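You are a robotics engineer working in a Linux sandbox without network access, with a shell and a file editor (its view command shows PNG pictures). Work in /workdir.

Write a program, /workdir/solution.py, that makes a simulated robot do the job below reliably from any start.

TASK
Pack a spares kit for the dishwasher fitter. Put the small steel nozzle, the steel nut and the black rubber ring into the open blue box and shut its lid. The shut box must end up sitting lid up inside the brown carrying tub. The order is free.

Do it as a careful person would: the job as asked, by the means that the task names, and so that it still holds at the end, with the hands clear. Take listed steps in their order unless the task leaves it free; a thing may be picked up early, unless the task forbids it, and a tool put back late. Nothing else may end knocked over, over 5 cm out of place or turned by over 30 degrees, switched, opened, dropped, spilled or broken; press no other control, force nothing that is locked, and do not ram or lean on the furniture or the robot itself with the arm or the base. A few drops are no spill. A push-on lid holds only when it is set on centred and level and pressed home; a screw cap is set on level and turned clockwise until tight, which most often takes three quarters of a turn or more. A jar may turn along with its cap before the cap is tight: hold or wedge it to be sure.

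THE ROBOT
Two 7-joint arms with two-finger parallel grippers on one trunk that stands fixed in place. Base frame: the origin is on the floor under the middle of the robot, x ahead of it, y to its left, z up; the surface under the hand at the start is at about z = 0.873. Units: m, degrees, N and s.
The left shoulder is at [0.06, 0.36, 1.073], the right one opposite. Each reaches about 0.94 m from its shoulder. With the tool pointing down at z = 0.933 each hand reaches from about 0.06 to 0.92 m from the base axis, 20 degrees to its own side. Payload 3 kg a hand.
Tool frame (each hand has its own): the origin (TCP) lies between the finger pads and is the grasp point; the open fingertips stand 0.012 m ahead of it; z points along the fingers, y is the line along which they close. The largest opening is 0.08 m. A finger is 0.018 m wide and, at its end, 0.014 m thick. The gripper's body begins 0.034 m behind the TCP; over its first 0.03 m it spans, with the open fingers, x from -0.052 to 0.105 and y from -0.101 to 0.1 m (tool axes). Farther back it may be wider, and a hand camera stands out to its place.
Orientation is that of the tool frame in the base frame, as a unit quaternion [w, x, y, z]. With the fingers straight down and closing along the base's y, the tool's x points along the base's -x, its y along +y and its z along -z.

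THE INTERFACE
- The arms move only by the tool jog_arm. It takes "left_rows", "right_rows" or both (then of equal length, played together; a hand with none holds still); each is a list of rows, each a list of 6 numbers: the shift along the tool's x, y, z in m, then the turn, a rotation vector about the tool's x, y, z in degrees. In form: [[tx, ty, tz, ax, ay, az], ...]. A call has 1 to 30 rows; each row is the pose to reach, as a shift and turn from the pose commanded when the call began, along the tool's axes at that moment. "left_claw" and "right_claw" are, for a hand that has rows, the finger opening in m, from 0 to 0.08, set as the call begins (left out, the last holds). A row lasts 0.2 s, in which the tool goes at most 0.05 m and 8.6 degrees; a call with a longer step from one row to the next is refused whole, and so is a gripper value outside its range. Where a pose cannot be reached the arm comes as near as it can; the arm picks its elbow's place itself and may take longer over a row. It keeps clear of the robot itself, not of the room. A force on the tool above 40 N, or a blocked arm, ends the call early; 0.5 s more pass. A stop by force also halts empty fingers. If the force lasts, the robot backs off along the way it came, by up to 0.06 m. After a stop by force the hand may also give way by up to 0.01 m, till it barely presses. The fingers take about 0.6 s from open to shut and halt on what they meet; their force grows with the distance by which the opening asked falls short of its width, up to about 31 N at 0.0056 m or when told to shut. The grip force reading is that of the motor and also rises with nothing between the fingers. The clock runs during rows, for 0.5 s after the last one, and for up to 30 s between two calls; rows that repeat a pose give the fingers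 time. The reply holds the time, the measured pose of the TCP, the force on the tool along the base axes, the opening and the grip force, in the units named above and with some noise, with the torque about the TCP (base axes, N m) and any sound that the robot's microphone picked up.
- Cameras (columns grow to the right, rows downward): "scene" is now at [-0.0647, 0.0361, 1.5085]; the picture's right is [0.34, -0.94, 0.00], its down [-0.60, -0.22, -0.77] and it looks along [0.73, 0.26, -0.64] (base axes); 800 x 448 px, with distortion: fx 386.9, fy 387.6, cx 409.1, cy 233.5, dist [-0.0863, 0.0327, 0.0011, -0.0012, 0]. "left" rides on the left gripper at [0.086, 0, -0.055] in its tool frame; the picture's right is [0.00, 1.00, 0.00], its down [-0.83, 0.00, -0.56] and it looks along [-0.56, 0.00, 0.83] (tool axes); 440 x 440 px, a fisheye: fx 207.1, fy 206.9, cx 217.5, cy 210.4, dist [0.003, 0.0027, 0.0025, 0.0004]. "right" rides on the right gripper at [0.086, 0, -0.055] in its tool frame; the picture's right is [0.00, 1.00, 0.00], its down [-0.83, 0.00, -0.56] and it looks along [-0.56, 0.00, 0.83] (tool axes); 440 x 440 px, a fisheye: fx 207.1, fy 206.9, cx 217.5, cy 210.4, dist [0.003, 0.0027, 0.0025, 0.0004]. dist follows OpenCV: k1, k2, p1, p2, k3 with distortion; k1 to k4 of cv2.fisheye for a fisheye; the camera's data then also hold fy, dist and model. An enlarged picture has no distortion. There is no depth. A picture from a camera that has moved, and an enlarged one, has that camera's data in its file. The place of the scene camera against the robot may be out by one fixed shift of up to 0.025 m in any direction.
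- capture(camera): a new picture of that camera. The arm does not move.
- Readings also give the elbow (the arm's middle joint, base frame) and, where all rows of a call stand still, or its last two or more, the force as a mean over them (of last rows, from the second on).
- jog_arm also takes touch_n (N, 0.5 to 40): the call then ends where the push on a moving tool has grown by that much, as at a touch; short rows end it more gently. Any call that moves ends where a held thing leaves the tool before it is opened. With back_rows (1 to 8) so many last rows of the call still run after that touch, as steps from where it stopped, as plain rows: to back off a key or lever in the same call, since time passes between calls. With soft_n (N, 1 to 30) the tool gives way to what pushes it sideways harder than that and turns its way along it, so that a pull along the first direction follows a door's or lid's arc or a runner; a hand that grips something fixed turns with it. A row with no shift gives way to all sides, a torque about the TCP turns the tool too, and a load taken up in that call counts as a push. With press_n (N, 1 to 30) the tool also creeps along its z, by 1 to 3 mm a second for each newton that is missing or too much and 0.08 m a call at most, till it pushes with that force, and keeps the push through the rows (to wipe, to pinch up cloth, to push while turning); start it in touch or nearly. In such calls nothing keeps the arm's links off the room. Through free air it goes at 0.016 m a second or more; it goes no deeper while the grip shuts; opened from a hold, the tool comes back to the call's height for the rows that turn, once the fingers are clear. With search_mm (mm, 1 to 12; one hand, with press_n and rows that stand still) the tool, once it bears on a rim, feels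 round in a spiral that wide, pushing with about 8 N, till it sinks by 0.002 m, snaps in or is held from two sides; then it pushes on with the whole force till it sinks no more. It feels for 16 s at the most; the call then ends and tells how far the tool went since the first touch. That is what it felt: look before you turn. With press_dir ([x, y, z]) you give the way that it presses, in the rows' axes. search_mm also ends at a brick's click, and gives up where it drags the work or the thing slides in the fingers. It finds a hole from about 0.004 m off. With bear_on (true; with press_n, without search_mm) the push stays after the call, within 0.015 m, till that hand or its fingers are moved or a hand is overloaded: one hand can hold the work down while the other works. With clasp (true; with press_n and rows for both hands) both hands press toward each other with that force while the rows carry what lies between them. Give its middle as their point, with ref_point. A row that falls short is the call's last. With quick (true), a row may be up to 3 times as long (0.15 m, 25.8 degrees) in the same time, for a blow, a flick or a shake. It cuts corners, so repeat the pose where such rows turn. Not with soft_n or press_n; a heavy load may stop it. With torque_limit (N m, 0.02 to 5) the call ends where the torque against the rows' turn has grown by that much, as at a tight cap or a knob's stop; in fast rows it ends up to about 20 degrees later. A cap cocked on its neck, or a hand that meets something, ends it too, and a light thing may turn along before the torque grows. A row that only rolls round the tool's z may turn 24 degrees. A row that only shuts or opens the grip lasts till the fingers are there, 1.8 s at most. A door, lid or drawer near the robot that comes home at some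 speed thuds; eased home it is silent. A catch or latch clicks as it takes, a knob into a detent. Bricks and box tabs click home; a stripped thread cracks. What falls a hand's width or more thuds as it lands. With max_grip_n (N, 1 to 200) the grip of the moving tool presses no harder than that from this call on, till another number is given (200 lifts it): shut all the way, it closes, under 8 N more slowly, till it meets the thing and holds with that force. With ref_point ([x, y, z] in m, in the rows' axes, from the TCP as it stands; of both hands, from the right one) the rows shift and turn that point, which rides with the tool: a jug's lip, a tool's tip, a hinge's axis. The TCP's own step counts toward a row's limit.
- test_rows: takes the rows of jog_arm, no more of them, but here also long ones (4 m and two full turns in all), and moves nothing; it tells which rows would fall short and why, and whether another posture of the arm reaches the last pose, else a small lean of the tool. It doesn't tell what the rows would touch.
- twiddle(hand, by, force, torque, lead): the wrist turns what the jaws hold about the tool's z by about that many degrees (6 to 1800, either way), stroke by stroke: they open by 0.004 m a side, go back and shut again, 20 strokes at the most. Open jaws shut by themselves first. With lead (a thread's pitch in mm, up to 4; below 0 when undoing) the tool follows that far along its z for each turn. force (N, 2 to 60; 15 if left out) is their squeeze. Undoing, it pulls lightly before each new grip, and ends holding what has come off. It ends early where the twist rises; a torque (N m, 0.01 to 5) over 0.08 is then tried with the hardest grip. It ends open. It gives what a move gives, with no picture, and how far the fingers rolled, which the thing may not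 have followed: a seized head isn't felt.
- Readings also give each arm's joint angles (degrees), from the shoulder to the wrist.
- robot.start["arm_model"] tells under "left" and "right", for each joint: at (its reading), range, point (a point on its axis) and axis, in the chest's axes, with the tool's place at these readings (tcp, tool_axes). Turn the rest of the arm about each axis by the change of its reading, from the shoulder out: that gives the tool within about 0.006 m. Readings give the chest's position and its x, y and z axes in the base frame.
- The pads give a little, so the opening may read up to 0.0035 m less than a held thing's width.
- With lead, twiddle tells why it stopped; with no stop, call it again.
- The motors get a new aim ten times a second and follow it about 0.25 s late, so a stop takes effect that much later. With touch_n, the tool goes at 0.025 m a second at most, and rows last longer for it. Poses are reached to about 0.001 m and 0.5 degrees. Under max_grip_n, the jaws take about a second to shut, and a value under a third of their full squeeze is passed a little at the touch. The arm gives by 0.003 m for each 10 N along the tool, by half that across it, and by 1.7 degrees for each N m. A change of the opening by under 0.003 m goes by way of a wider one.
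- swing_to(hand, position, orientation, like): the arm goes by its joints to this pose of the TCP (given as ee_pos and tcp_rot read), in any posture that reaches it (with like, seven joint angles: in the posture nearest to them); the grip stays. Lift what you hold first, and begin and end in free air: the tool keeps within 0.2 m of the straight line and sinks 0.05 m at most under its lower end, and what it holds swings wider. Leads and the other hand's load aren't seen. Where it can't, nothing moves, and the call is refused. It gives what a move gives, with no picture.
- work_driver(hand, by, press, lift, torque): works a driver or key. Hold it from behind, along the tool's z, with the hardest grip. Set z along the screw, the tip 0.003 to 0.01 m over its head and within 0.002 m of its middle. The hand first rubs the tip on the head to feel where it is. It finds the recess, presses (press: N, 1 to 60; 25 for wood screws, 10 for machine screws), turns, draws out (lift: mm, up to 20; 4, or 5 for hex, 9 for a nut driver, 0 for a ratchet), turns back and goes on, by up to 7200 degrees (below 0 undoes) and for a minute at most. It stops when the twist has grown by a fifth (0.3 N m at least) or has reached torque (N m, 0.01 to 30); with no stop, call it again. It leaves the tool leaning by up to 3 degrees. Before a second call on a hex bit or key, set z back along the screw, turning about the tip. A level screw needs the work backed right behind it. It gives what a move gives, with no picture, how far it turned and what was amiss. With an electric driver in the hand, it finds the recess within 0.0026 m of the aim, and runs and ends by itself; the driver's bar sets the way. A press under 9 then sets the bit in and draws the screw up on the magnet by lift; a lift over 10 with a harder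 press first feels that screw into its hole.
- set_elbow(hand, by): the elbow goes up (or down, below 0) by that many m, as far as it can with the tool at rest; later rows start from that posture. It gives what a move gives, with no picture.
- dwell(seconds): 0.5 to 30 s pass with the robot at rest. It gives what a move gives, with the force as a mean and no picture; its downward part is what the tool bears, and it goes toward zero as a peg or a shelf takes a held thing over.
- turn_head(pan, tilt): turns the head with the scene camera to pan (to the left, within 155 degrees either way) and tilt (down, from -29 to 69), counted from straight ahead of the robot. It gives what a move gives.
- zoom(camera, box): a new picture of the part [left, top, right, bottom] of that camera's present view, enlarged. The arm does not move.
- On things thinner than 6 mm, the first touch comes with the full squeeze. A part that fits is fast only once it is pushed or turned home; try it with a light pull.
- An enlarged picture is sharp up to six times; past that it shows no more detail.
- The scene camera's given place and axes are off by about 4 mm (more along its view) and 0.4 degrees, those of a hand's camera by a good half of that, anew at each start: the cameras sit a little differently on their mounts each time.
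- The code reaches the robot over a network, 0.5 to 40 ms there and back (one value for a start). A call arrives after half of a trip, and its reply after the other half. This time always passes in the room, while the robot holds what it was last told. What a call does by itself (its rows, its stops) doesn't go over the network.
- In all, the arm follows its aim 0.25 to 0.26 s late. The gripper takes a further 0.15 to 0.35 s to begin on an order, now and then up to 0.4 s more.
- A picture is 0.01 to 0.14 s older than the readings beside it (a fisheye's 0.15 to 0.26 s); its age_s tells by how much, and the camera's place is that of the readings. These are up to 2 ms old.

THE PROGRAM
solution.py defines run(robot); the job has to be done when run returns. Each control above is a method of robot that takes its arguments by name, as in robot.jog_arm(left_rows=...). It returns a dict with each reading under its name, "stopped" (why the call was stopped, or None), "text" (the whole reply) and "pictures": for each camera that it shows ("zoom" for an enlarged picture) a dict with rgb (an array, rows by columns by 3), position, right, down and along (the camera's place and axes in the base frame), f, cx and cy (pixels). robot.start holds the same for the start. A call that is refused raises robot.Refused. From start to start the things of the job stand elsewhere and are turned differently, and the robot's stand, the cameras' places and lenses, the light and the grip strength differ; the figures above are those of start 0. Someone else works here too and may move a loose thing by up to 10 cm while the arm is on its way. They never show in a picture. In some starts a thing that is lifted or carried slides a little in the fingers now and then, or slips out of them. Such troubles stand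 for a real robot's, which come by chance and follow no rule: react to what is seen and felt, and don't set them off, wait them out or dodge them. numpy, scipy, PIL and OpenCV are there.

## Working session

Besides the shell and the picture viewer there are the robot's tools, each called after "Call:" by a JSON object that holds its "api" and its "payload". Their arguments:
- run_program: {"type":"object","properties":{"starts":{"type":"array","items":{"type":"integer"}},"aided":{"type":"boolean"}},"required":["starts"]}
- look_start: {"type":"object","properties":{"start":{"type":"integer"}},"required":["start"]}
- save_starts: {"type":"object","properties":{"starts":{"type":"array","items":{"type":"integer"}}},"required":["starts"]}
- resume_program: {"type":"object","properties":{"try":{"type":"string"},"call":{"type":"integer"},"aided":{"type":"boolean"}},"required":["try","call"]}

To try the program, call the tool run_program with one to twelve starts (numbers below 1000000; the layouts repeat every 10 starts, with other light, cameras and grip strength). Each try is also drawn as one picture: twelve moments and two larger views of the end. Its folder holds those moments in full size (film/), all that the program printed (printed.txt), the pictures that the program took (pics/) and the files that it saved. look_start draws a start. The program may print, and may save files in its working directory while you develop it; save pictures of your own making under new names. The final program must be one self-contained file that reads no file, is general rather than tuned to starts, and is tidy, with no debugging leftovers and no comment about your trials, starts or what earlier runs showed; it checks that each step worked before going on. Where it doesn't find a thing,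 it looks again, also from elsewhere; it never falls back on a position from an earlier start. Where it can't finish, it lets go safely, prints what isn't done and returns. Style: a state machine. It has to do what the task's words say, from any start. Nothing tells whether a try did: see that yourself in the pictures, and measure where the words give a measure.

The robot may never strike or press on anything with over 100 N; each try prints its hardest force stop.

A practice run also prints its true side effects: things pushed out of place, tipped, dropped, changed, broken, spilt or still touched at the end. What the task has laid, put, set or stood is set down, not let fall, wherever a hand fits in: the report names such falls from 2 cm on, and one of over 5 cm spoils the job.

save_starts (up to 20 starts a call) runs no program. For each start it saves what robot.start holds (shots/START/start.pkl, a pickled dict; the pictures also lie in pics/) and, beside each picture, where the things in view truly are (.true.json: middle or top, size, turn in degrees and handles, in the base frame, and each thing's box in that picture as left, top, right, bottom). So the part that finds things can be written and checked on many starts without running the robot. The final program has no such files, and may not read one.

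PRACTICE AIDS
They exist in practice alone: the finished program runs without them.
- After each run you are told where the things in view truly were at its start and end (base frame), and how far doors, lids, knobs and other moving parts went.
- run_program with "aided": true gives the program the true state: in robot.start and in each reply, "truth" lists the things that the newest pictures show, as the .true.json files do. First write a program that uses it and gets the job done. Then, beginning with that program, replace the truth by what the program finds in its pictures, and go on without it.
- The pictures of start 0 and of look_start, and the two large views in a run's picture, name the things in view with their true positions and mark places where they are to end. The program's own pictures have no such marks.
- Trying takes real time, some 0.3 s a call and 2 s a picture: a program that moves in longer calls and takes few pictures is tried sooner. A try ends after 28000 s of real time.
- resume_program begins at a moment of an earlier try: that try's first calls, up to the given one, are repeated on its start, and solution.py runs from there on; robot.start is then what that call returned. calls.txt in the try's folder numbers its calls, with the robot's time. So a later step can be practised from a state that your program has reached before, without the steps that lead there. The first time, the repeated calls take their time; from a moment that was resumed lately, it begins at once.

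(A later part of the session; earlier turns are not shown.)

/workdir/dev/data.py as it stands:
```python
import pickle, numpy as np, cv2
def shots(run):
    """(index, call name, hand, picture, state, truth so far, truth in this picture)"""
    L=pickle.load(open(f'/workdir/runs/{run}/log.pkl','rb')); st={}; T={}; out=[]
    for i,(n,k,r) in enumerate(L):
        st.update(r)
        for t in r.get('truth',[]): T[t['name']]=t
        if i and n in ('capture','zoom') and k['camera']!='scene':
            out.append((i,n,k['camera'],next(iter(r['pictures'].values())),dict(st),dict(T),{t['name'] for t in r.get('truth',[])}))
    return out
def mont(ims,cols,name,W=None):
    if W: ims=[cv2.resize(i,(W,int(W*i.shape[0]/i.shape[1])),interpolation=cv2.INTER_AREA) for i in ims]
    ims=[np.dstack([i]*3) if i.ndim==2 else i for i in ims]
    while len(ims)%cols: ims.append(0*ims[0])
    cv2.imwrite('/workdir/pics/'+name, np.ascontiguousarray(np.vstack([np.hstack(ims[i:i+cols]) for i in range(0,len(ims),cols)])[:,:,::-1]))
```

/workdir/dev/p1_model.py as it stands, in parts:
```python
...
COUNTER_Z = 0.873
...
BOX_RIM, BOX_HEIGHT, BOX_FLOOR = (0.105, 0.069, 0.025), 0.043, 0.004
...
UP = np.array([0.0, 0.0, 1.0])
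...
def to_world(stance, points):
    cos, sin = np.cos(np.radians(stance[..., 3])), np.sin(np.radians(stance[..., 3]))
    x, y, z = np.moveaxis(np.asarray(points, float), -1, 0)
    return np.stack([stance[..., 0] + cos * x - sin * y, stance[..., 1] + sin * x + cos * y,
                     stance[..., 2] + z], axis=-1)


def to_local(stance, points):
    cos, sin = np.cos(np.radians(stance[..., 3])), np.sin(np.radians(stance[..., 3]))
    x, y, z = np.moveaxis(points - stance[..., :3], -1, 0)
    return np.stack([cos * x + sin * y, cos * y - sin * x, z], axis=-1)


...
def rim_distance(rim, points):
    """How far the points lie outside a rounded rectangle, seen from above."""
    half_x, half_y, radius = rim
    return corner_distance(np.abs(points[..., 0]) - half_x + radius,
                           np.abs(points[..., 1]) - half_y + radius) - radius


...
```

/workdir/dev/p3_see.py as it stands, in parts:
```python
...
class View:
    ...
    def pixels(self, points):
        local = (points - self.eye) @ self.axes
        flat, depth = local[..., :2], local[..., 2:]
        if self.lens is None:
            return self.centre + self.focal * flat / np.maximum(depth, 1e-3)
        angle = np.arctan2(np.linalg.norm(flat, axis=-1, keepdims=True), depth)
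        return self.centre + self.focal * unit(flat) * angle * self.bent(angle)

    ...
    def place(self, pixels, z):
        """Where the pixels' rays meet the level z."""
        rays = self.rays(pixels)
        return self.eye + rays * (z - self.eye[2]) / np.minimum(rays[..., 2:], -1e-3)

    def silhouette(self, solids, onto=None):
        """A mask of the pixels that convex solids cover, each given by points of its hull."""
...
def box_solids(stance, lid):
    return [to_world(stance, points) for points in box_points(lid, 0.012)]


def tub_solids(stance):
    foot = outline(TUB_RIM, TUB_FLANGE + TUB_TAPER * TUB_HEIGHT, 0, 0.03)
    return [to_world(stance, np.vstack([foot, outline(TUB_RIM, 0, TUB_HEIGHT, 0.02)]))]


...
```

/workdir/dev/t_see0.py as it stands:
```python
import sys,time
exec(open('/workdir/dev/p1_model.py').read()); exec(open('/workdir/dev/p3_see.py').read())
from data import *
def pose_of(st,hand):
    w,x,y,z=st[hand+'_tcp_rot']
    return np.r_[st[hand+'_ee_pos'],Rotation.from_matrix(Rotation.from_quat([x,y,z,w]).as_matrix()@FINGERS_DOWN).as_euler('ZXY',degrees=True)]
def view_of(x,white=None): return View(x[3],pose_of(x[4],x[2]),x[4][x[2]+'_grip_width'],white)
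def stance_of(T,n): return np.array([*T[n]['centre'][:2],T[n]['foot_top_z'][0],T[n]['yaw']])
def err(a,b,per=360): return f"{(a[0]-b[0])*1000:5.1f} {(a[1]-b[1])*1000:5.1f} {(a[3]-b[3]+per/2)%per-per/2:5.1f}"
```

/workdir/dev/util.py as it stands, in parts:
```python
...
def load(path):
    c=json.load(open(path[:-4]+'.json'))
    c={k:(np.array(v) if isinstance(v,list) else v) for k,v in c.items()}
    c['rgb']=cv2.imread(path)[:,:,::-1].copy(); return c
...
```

View /workdir/pics/m.png

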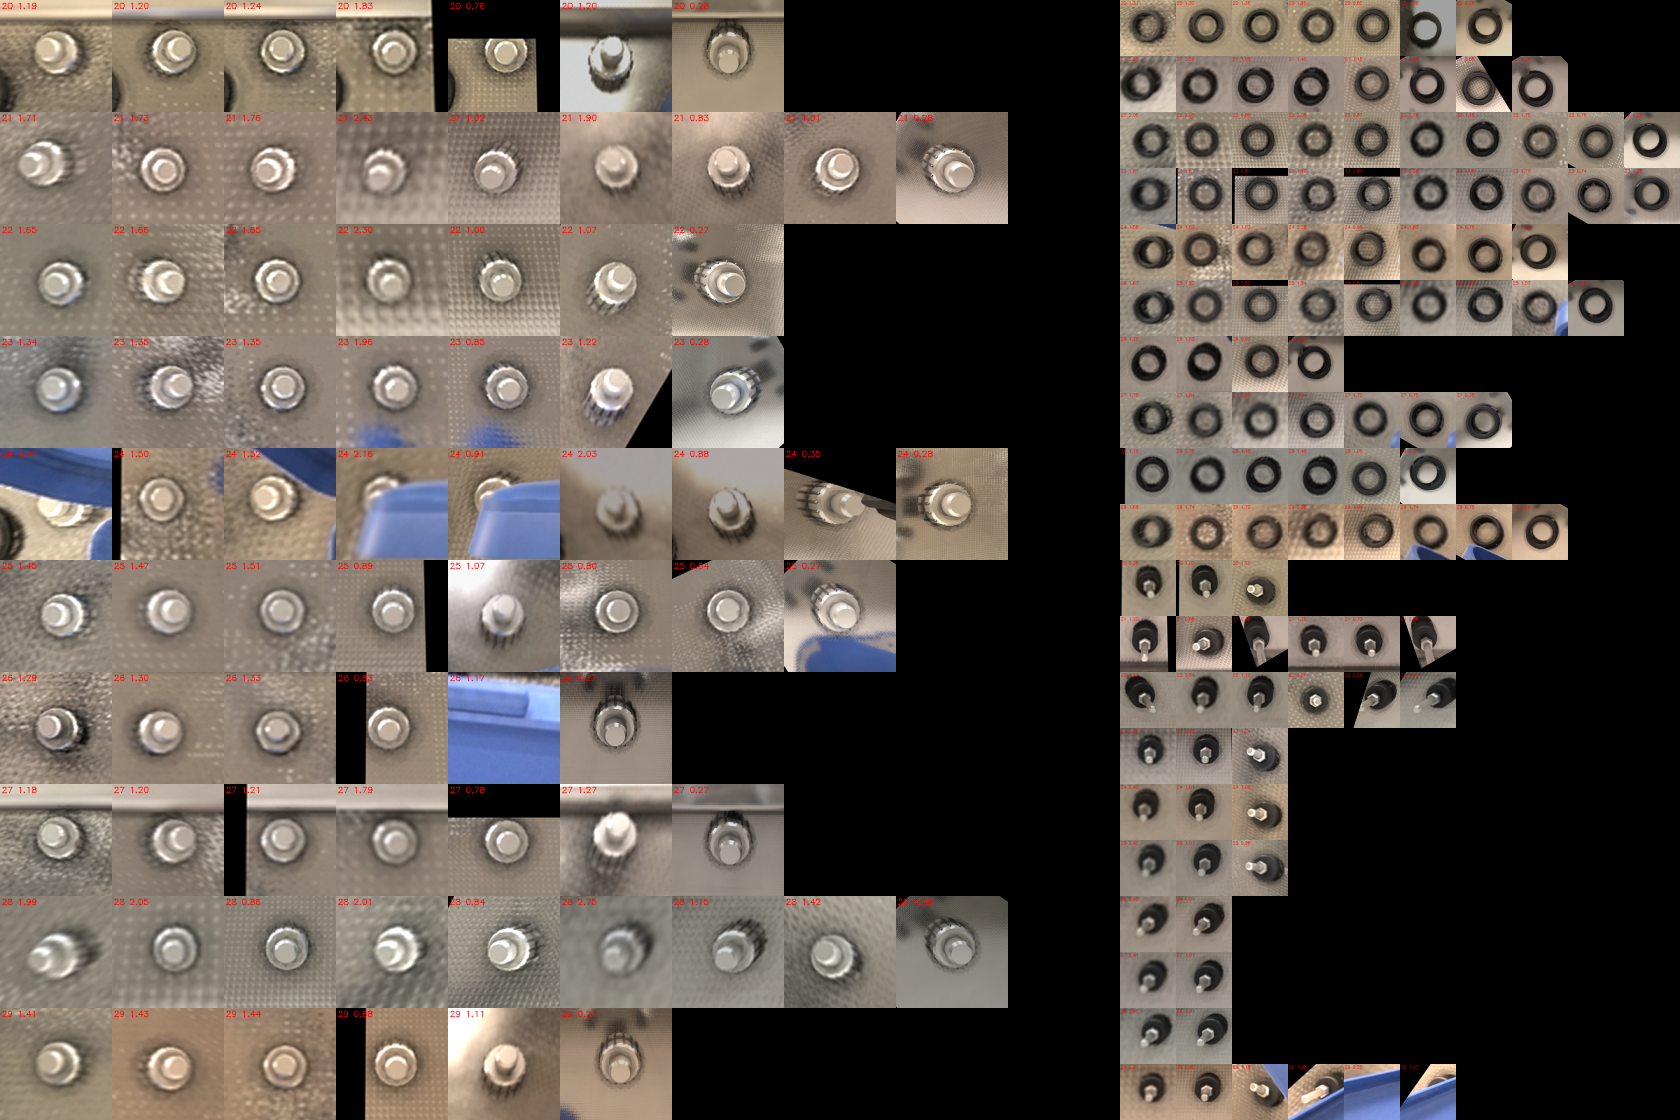

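```bash
cd /workdir/dev; cat > t_see5.py <<'E'
exec(open('/workdir/dev/t_see0.py').read())
ims=[]
for s in range(20,30):
    S=shots(f'017_start{s}'); found=[]
    for j,x in enumerate(S):
        if x[1]=='capture': cap=x; continue
        T=x[5]
        if j<28 or 'drain seal' not in T or 'lunch box' not in T: continue
        b=stance_of(T,'lunch box')
        n=sum(rim_distance(BOX_RIM,to_local(b,np.array(T[k]['centre'])))<0 for k in ('drain seal','wash arm nut','rinse nozzle'))
        if n==3 and x[4][x[2]+'_ee_pos'][2]>1.05: found.append((cap,x,b))
    if not found: continue
    cap,x,b=found[0]
    v=view_of(x,view_of(cap).white)
    gx=(np.arange(380)-190)*0.0006; gy=(np.arange(260)-130)*0.0006
    G=to_world(b,np.stack([gx+0*gy[:,None],gy[:,None]+0*gx,0.01+0*gx*gy[:,None]],-1)); m=v.pixels(G).astype(np.float32)
    im=cv2.remap(x[3]['rgb'],m[...,0],m[...,1],cv2.INTER_CUBIC)
    L=np.log(cv2.GaussianBlur(im.astype(np.float32),(0,0),1.5)/v.white+0.02)
    ims+=[np.clip(im*1.6,0,255).astype(np.uint8),cv2.applyColorMap(np.clip((L[...,2]-L[...,0]+0.2)/1.4*255,0,255).astype(np.uint8),cv2.COLORMAP_TURBO)[:,:,::-1]]
mont(ims,4,'m.png')
E
python3 t_see5.py
```

```text
(no output)
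```

View /workdir/pics/m.png

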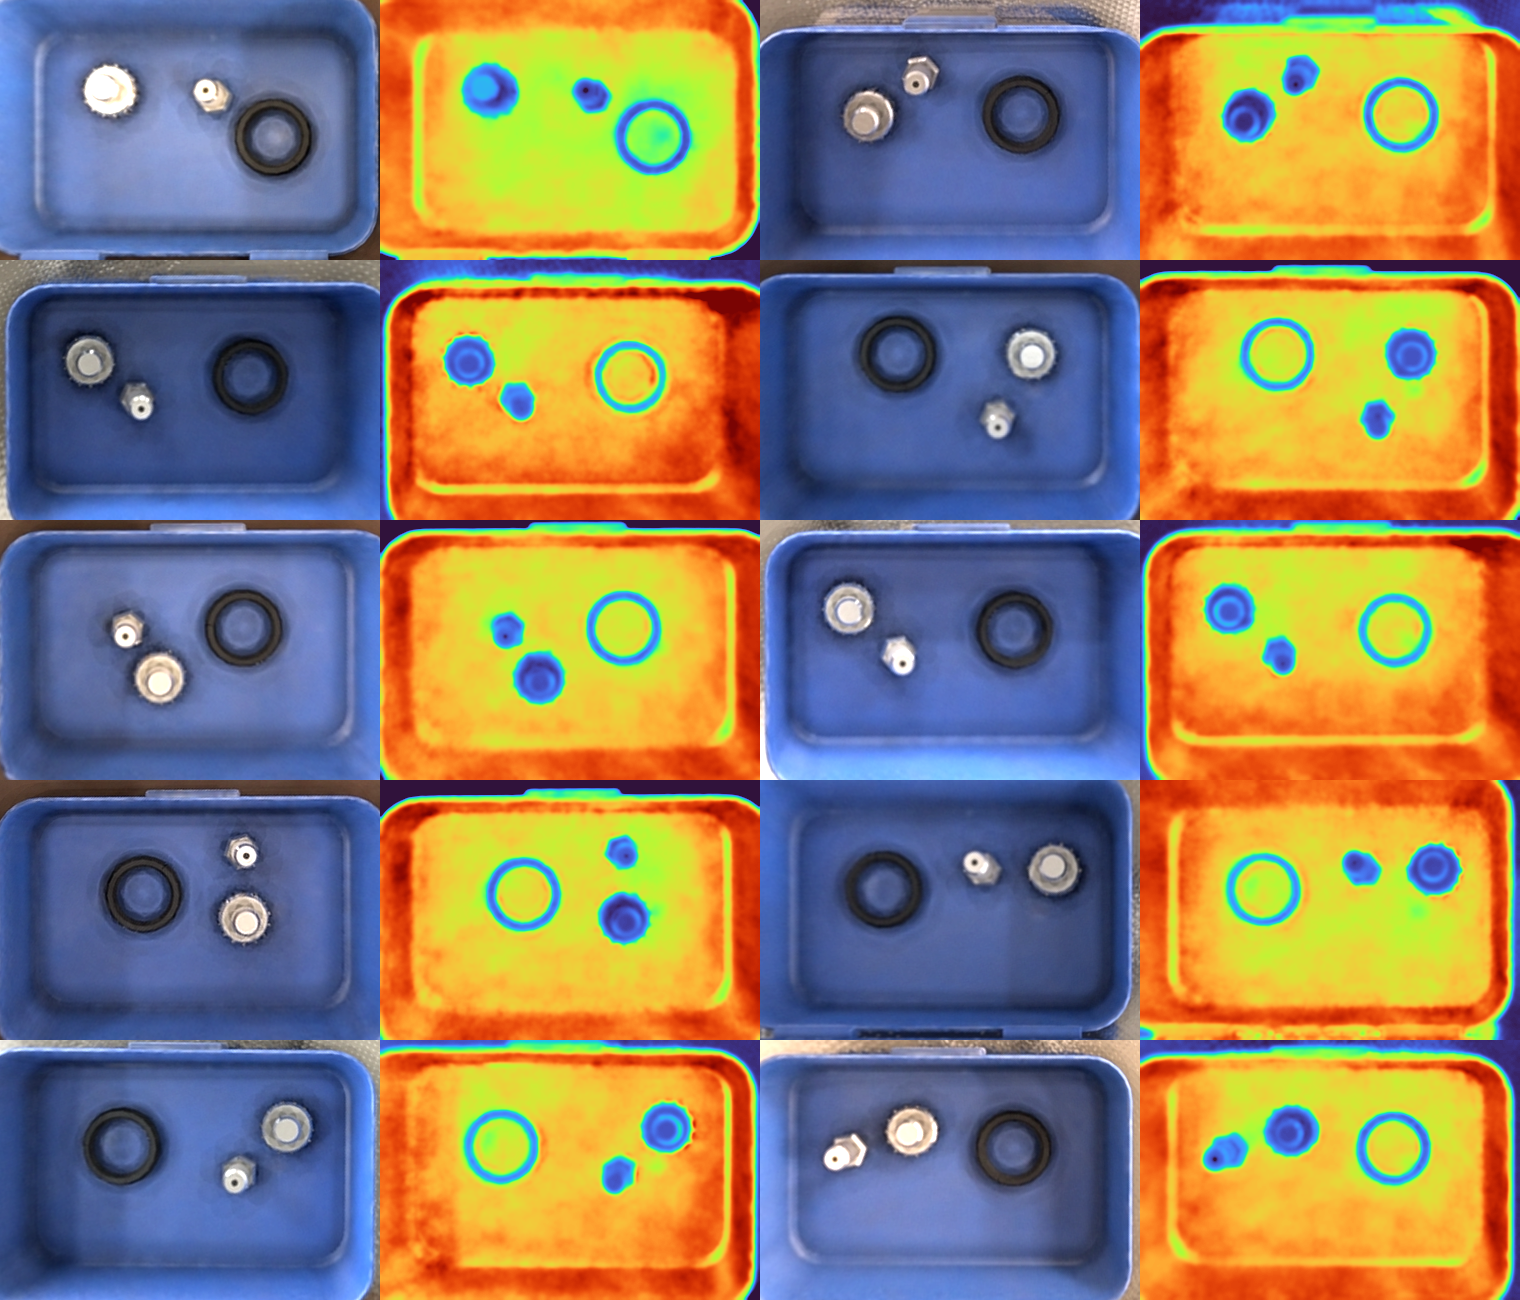

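```bash
cd /workdir/dev; cat > t_see6.py <<'E'
exec(open('/workdir/dev/t_see0.py').read())
RES=0.0008
LOOKS={'wash arm nut':[(0.0145,0.007,-1,2),(0.0065,0.017,-1,1)],
       'rinse nozzle':[(0.002,0.024,1,1),(0.0066,0.023,-1,1),(0.0105,0.005,-1,1)],
       'drain seal':[(0.0225,0.005,1,1),(0.014,0.005,-1,1)],
       'levelling foot':[(0.0195,0.007,1,2),(0.0075,0.016,-1,1)]}
def grid_of(v,zoomed=True):
    c=v.place(np.array([[0,0],[439,0],[0,439],[439,439.]]),COUNTER_Z)
    lo=np.maximum(c.min(0)[:2],v.eye[:2]-0.4); hi=np.minimum(c.max(0)[:2],v.eye[:2]+0.4)
    lo[0]=max(lo[0],0.33); hi[0]=min(hi[0],0.9)
    if (hi-lo).min()<0.06: return None
    X,Y=np.meshgrid(np.arange(lo[0],hi[0],RES),np.arange(lo[1],hi[1],RES),indexing='ij')
    return np.dstack([X,Y,np.full_like(X,COUNTER_Z)])
def flat(v,img,G,z,border=cv2.BORDER_REPLICATE):
    m=v.pixels(G+[0,0,z]).astype(np.float32); return cv2.remap(img,m,None,cv2.INTER_LINEAR,borderMode=border)
def circle(v,img,G,r,z,g0):
    a=cv2.GaussianBlur(flat(v,img,G,z),(0,0),0.7)
    gx,gy=np.gradient(a,RES*1000); n=np.hypot(gx,gy)+g0
    k=int((r+0.003)/RES); X,Y=np.mgrid[-k:k+1,-k:k+1]*RES; R=np.hypot(X,Y)+1e-9
    w=np.exp(-0.5*((R-r)/0.0007)**2); w/=w.sum()
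    return cv2.filter2D(gx/n,-1,w*X/R)+cv2.filter2D(gy/n,-1,w*Y/R)
def clear_of(v,G,T):
    m=v.silhouette(box_solids(stance_of(T,'lunch box'),T['lunch box lid']['now'])+tub_solids(stance_of(T,'clearing tub')))
    ok=((m==0)&v.usable).astype(np.uint8)
    ok=flat(v,ok,G,0.01,cv2.BORDER_CONSTANT)
    return cv2.distanceTransform(np.pad(ok,1),cv2.DIST_L2,3)[1:-1,1:-1]*RES
def pictures(s,run='017'):
    S=shots(f'{run}_start{s}'); T0=[x for x in S if x[1]=='capture'][5][5]
    for j,x in enumerate(S):
        if x[1]=='capture': white=view_of(x).white; continue
        T={**T0,**x[5]}
        if j>26 and x[4][x[2]+'_ee_pos'][2]>1.0: continue
        yield x,view_of(x,white),T,j>26
if __name__=='__main__':
    out=[]
    for s in range(int(sys.argv[1]),int(sys.argv[2])):
        for x,v,T,hover in pictures(s):
            G=grid_of(v)
            if G is None: continue
            room=clear_of(v,G,T); img=np.log(cv2.GaussianBlur(v.grey,(0,0),0.9)+0.03)
            ang=np.degrees(np.arctan2(np.linalg.norm(G[...,:2]-v.eye[:2],axis=-1),v.eye[2]-COUNTER_Z))
            uv=v.pixels(G[::1,::1]); du=np.gradient(uv[...,0]); dv=np.gradient(uv[...,1]); res=RES*1000/np.sqrt(abs(du[0]*dv[1]-du[1]*dv[0])+1e-9)
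            D={n:np.linalg.norm(G[...,:2]-T[n]['centre'][:2],axis=-1) for n in LOOKS}
            for n,cs in LOOKS.items():
                cc=[p*circle(v,img,G,r,z,0.03) for r,z,p,w in cs]
                sc=sum(c*k[3] for c,k in zip(cc,cs))/sum(k[3] for k in cs)
                ok=room>0.016+0.008*(n[0] in 'dl')
                pk=(sc==ndimage.maximum_filter(sc,25))&ok
                near=(D[n]<0.009)&ok
                i0=np.unravel_index(D[n].argmin(),sc.shape)
                if D[n].min()<0.001 and room[i0]>0.03 and T[n]['centre'][2]<0.9:
                    i=np.unravel_index(np.where(near,sc,-9).argmax(),sc.shape)
                    out.append((s,x[0],n,'true',hover,sc[i],res[i],ang[i],[c[i] for c in cc],G[i][:2],G[i][:2]-T[n]['centre'][:2]))
                for i in zip(*np.nonzero(pk&(sc>0.15)&(D[n]>0.012))):
                    other=[m for m in LOOKS if D[m][i]<0.035]
                    out.append((s,x[0],n,other[0] if other else 'bg',hover,sc[i],res[i],ang[i],[c[i] for c in cc],G[i][:2],None))
    pickle.dump(out,open(f'/tmp/o{sys.argv[1]}.pkl','wb'))
E
cat > t_see7.py <<'E'
import pickle,numpy as np
O=pickle.load(open('/tmp/o20.pkl','rb'))+pickle.load(open('/tmp/o25.pkl','rb'))
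for n in sorted({o[2] for o in O}):
    for lab,f in (('survey fine',lambda o:not o[4] and o[6]<1.15 and o[7]<35),('survey mid',lambda o:not o[4] and 1.15<=o[6]<1.8 and o[7]<35),('hover',lambda o:o[4])):
        t=np.sort([o[5] for o in O if o[2]==n and o[3]=='true' and f(o)])
        if not len(t): continue
        print(f'{n:15s}{lab:12s} true n={len(t)} low',t[:5].round(2),'med',np.median(t).round(2),'| circles',np.median([o[8] for o in O if o[2]==n and o[3]=='true' and f(o)],0).round(2))
        print('        ',{k.split()[-1]:np.sort([o[5] for o in O if o[2]==n and o[3]==k and f(o)])[::-1][:3].round(2).tolist() for k in sorted({o[3] for o in O}) if k!='true'})
    e=np.array([o[10] for o in O if o[2]==n and o[3]=='true' and o[4]])
    if len(e): print('     hover err mm',np.abs(e).max(0)*1000,e.std(0)*1000)
E
export OMP_NUM_THREADS=1; time (python3 t_see6.py 20 25 & python3 t_see6.py 25 30; wait); python3 t_see7.py
```

```text
drain seal     survey fine  true n=10 low [0.7  0.74 0.75 0.76 0.76] med 0.76 | circles [0.7  0.83]
         {'bg': [0.3499999940395355, 0.3499999940395355, 0.3400000035762787], 'seal': [0.18000000715255737, 0.18000000715255737, 0.17000000178813934], 'foot': [0.47999998927116394, 0.47999998927116394, 0.4699999988079071], 'nozzle': [0.30000001192092896, 0.27000001072883606, 0.25], 'nut': [0.5199999809265137, 0.47999998927116394, 0.47999998927116394]}
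drain seal     survey mid   true n=12 low [0.69 0.73 0.75 0.81 0.81] med 0.81 | circles [0.79 0.82]
         {'bg': [0.28999999165534973, 0.2800000011920929, 0.2800000011920929], 'seal': [0.25999999046325684, 0.25999999046325684, 0.20000000298023224], 'foot': [0.3799999952316284, 0.3799999952316284, 0.33000001311302185], 'nozzle': [0.3100000023841858, 0.30000001192092896, 0.25], 'nut': [0.6000000238418579, 0.5799999833106995, 0.5600000023841858]}
drain seal     hover        true n=11 low [0.59 0.62 0.63 0.64 0.64] med 0.68 | circles [0.57 0.83]
         {'bg': [0.2199999988079071, 0.20999999344348907, 0.20000000298023224], 'seal': [0.25, 0.25, 0.23000000417232513], 'foot': [0.2199999988079071], 'nozzle': [0.28999999165534973, 0.25, 0.23999999463558197], 'nut': [0.38999998569488525, 0.36000001430511475, 0.3499999940395355]}
     hover err mm [6.19757153 5.89826891] [2.4315535  3.05108799]
levelling foot survey fine  true n=10 low [0.41 0.45 0.48 0.49 0.52] med 0.52 | circles [0.59 0.45]
         {'bg': [0.3700000047683716, 0.3700000047683716, 0.3700000047683716], 'seal': [0.3799999952316284, 0.3799999952316284, 0.3700000047683716], 'foot': [0.4300000071525574, 0.4000000059604645, 0.38999998569488525], 'nozzle': [0.5099999904632568, 0.49000000953674316, 0.47999998927116394], 'nut': [0.6600000262260437, 0.6499999761581421, 0.5600000023841858]}
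levelling foot survey mid   true n=3 low [0.51 0.52 0.74] med 0.52 | circles [0.54 0.49]
         {'bg': [0.33000001311302185, 0.3100000023841858, 0.28999999165534973], 'seal': [0.3799999952316284, 0.3100000023841858, 0.30000001192092896], 'foot': [0.4300000071525574, 0.38999998569488525, 0.2199999988079071], 'nozzle': [0.5, 0.49000000953674316, 0.46000000834465027], 'nut': [0.6100000143051147, 0.5899999737739563, 0.5799999833106995]}
rinse nozzle   survey fine  true n=9 low [0.65 0.67 0.68 0.69 0.69] med 0.69 | circles [0.79 0.71 0.58]
         {'bg': [0.38999998569488525, 0.38999998569488525, 0.3499999940395355], 'seal': [0.46000000834465027, 0.4000000059604645, 0.3799999952316284], 'foot': [0.5600000023841858, 0.3400000035762787, 0.3400000035762787], 'nozzle': [0.46000000834465027, 0.41999998688697815, 0.38999998569488525], 'nut': [0.38999998569488525, 0.3799999952316284, 0.3700000047683716]}
rinse nozzle   survey mid   true n=15 low [0.53 0.59 0.6  0.61 0.63] med 0.65 | circles [0.7  0.69 0.61]
         {'bg': [0.44999998807907104, 0.4099999964237213, 0.4099999964237213], 'seal': [0.41999998688697815, 0.41999998688697815, 0.3700000047683716], 'foot': [0.6200000047683716, 0.5799999833106995, 0.5799999833106995], 'nozzle': [0.3400000035762787, 0.3199999928474426, 0.28999999165534973], 'nut': [0.41999998688697815, 0.4000000059604645, 0.4000000059604645]}
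rinse nozzle   hover        true n=10 low [0.48 0.54 0.55 0.58 0.63] med 0.63 | circles [0.81 0.57 0.55]
         {'bg': [0.27000001072883606, 0.23000000417232513, 0.23000000417232513], 'seal': [0.5099999904632568, 0.44999998807907104, 0.44999998807907104], 'foot': [0.3799999952316284, 0.2199999988079071, 0.17000000178813934], 'nozzle': [0.41999998688697815, 0.3400000035762787, 0.3100000023841858], 'nut': [0.3799999952316284, 0.33000001311302185, 0.3199999928474426]}
     hover err mm [3.88412645 2.92563357] [1.89098892 1.55711225]
wash arm nut   survey fine  true n=5 low [0.59 0.6  0.61 0.63 0.65] med 0.61 | circles [0.72 0.38]
         {'bg': [0.3700000047683716, 0.36000001430511475, 0.33000001311302185], 'seal': [0.7599999904632568, 0.7200000286102295, 0.7200000286102295], 'foot': [0.36000001430511475, 0.33000001311302185, 0.33000001311302185], 'nozzle': [0.4000000059604645, 0.3799999952316284, 0.3400000035762787], 'nut': [0.23000000417232513, 0.20999999344348907, 0.1899999976158142]}
wash arm nut   survey mid   true n=20 low [0.56 0.59 0.6  0.6  0.62] med 0.64 | circles [0.73 0.46]
         {'bg': [0.4099999964237213, 0.4099999964237213, 0.38999998569488525], 'seal': [0.7099999785423279, 0.699999988079071, 0.699999988079071], 'foot': [0.3400000035762787, 0.30000001192092896, 0.27000001072883606], 'nozzle': [0.3499999940395355, 0.3499999940395355, 0.33000001311302185], 'nut': [0.3499999940395355, 0.30000001192092896, 0.28999999165534973]}
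wash arm nut   hover        true n=10 low [0.34 0.45 0.46 0.48 0.59] med 0.6 | circles [0.68 0.4 ]
         {'bg': [0.33000001311302185, 0.28999999165534973, 0.2800000011920929], 'seal': [0.7200000286102295, 0.7099999785423279, 0.7099999785423279], 'foot': [0.20000000298023224, 0.20000000298023224, 0.17000000178813934], 'nozzle': [0.3799999952316284, 0.3499999940395355, 0.28999999165534973], 'nut': [0.3199999928474426, 0.30000001192092896, 0.27000001072883606]}
     hover err mm [3.74143486 3.08384316] [2.22923322 1.36639923]
real	5m31.953s
user	10m2.122s
sys	0m30.282s
```

```bash
cd /workdir/dev; cat > t_see8.py <<'E'
exec(open('/workdir/dev/t_see6.py').read().split("if __name__")[0])
O=pickle.load(open('/tmp/o20.pkl','rb'))+pickle.load(open('/tmp/o25.pkl','rb'))
TR={}
for o in O:
    if o[3]=='true' and o[6]<1.3 and o[7]<45: TR.setdefault((o[0],o[1]),[]).append(o)
rs=np.arange(1,28,0.5)/1000; zs=np.arange(-10,46,1)/1000; A=np.radians(np.arange(0,360,6)); U=np.stack([np.cos(A),np.sin(A),0*A],-1)
acc={}
for s in range(20,30):
    for x,v,T,hover in pictures(s):
        for o in TR.get((s,x[0]),[]):
            img=np.log(cv2.GaussianBlur(v.grey,(0,0),max(0.9,0.6/o[6]))+0.03)
            P=np.r_[o[9],COUNTER_Z]+rs[:,None,None,None]*U+zs[None,:,None,None]*UP
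            f=lambda Q: ndimage.map_coordinates(img,np.moveaxis(v.pixels(Q)[...,::-1],-1,0),order=1,mode='nearest')
            W=np.cross(UP,U)
            gr=(f(P+U*.0005)-f(P-U*.0005)); gt=f(P+W*.0005)-f(P-W*.0005)
            acc.setdefault((o[2],o[7]>22),[]).append((gr/(np.hypot(gr,gt)+0.03)).mean(-1))
pickle.dump(acc,open('/tmp/acc.pkl','wb'))
ims=[]
for ob in (False,True):
  for n in LOOKS:
    a=np.mean(acc.get((n,ob),[np.zeros((len(rs),len(zs)))]),0).T[::-1]
    im=cv2.resize(cv2.applyColorMap(np.clip(128+a*150,0,255).astype(np.uint8),cv2.COLORMAP_TURBO)[:,:,::-1],None,fx=8,fy=8,interpolation=cv2.INTER_NEAREST).copy()
    for r in range(5,28,5): cv2.putText(im,str(r),((r-1)*16-2,440),0,0.4,(0,0,0),1); cv2.line(im,((r-1)*16+4,0),((r-1)*16+4,430),(90,90,90),1)
    for z in range(0,46,10): cv2.putText(im,str(z),(0,(45-z)*8+8),0,0.4,(0,0,0),1); cv2.line(im,(15,(45-z)*8+4),(432,(45-z)*8+4),(90,90,90),1)
    cv2.putText(im,f'{n} {ob} {len(acc.get((n,ob),[]))}',(100,14),0,0.5,(0,0,0),1); ims.append(im)
mont(ims,4,'m.png')
E
python3 t_see8.py
```

```text
(no output)
```

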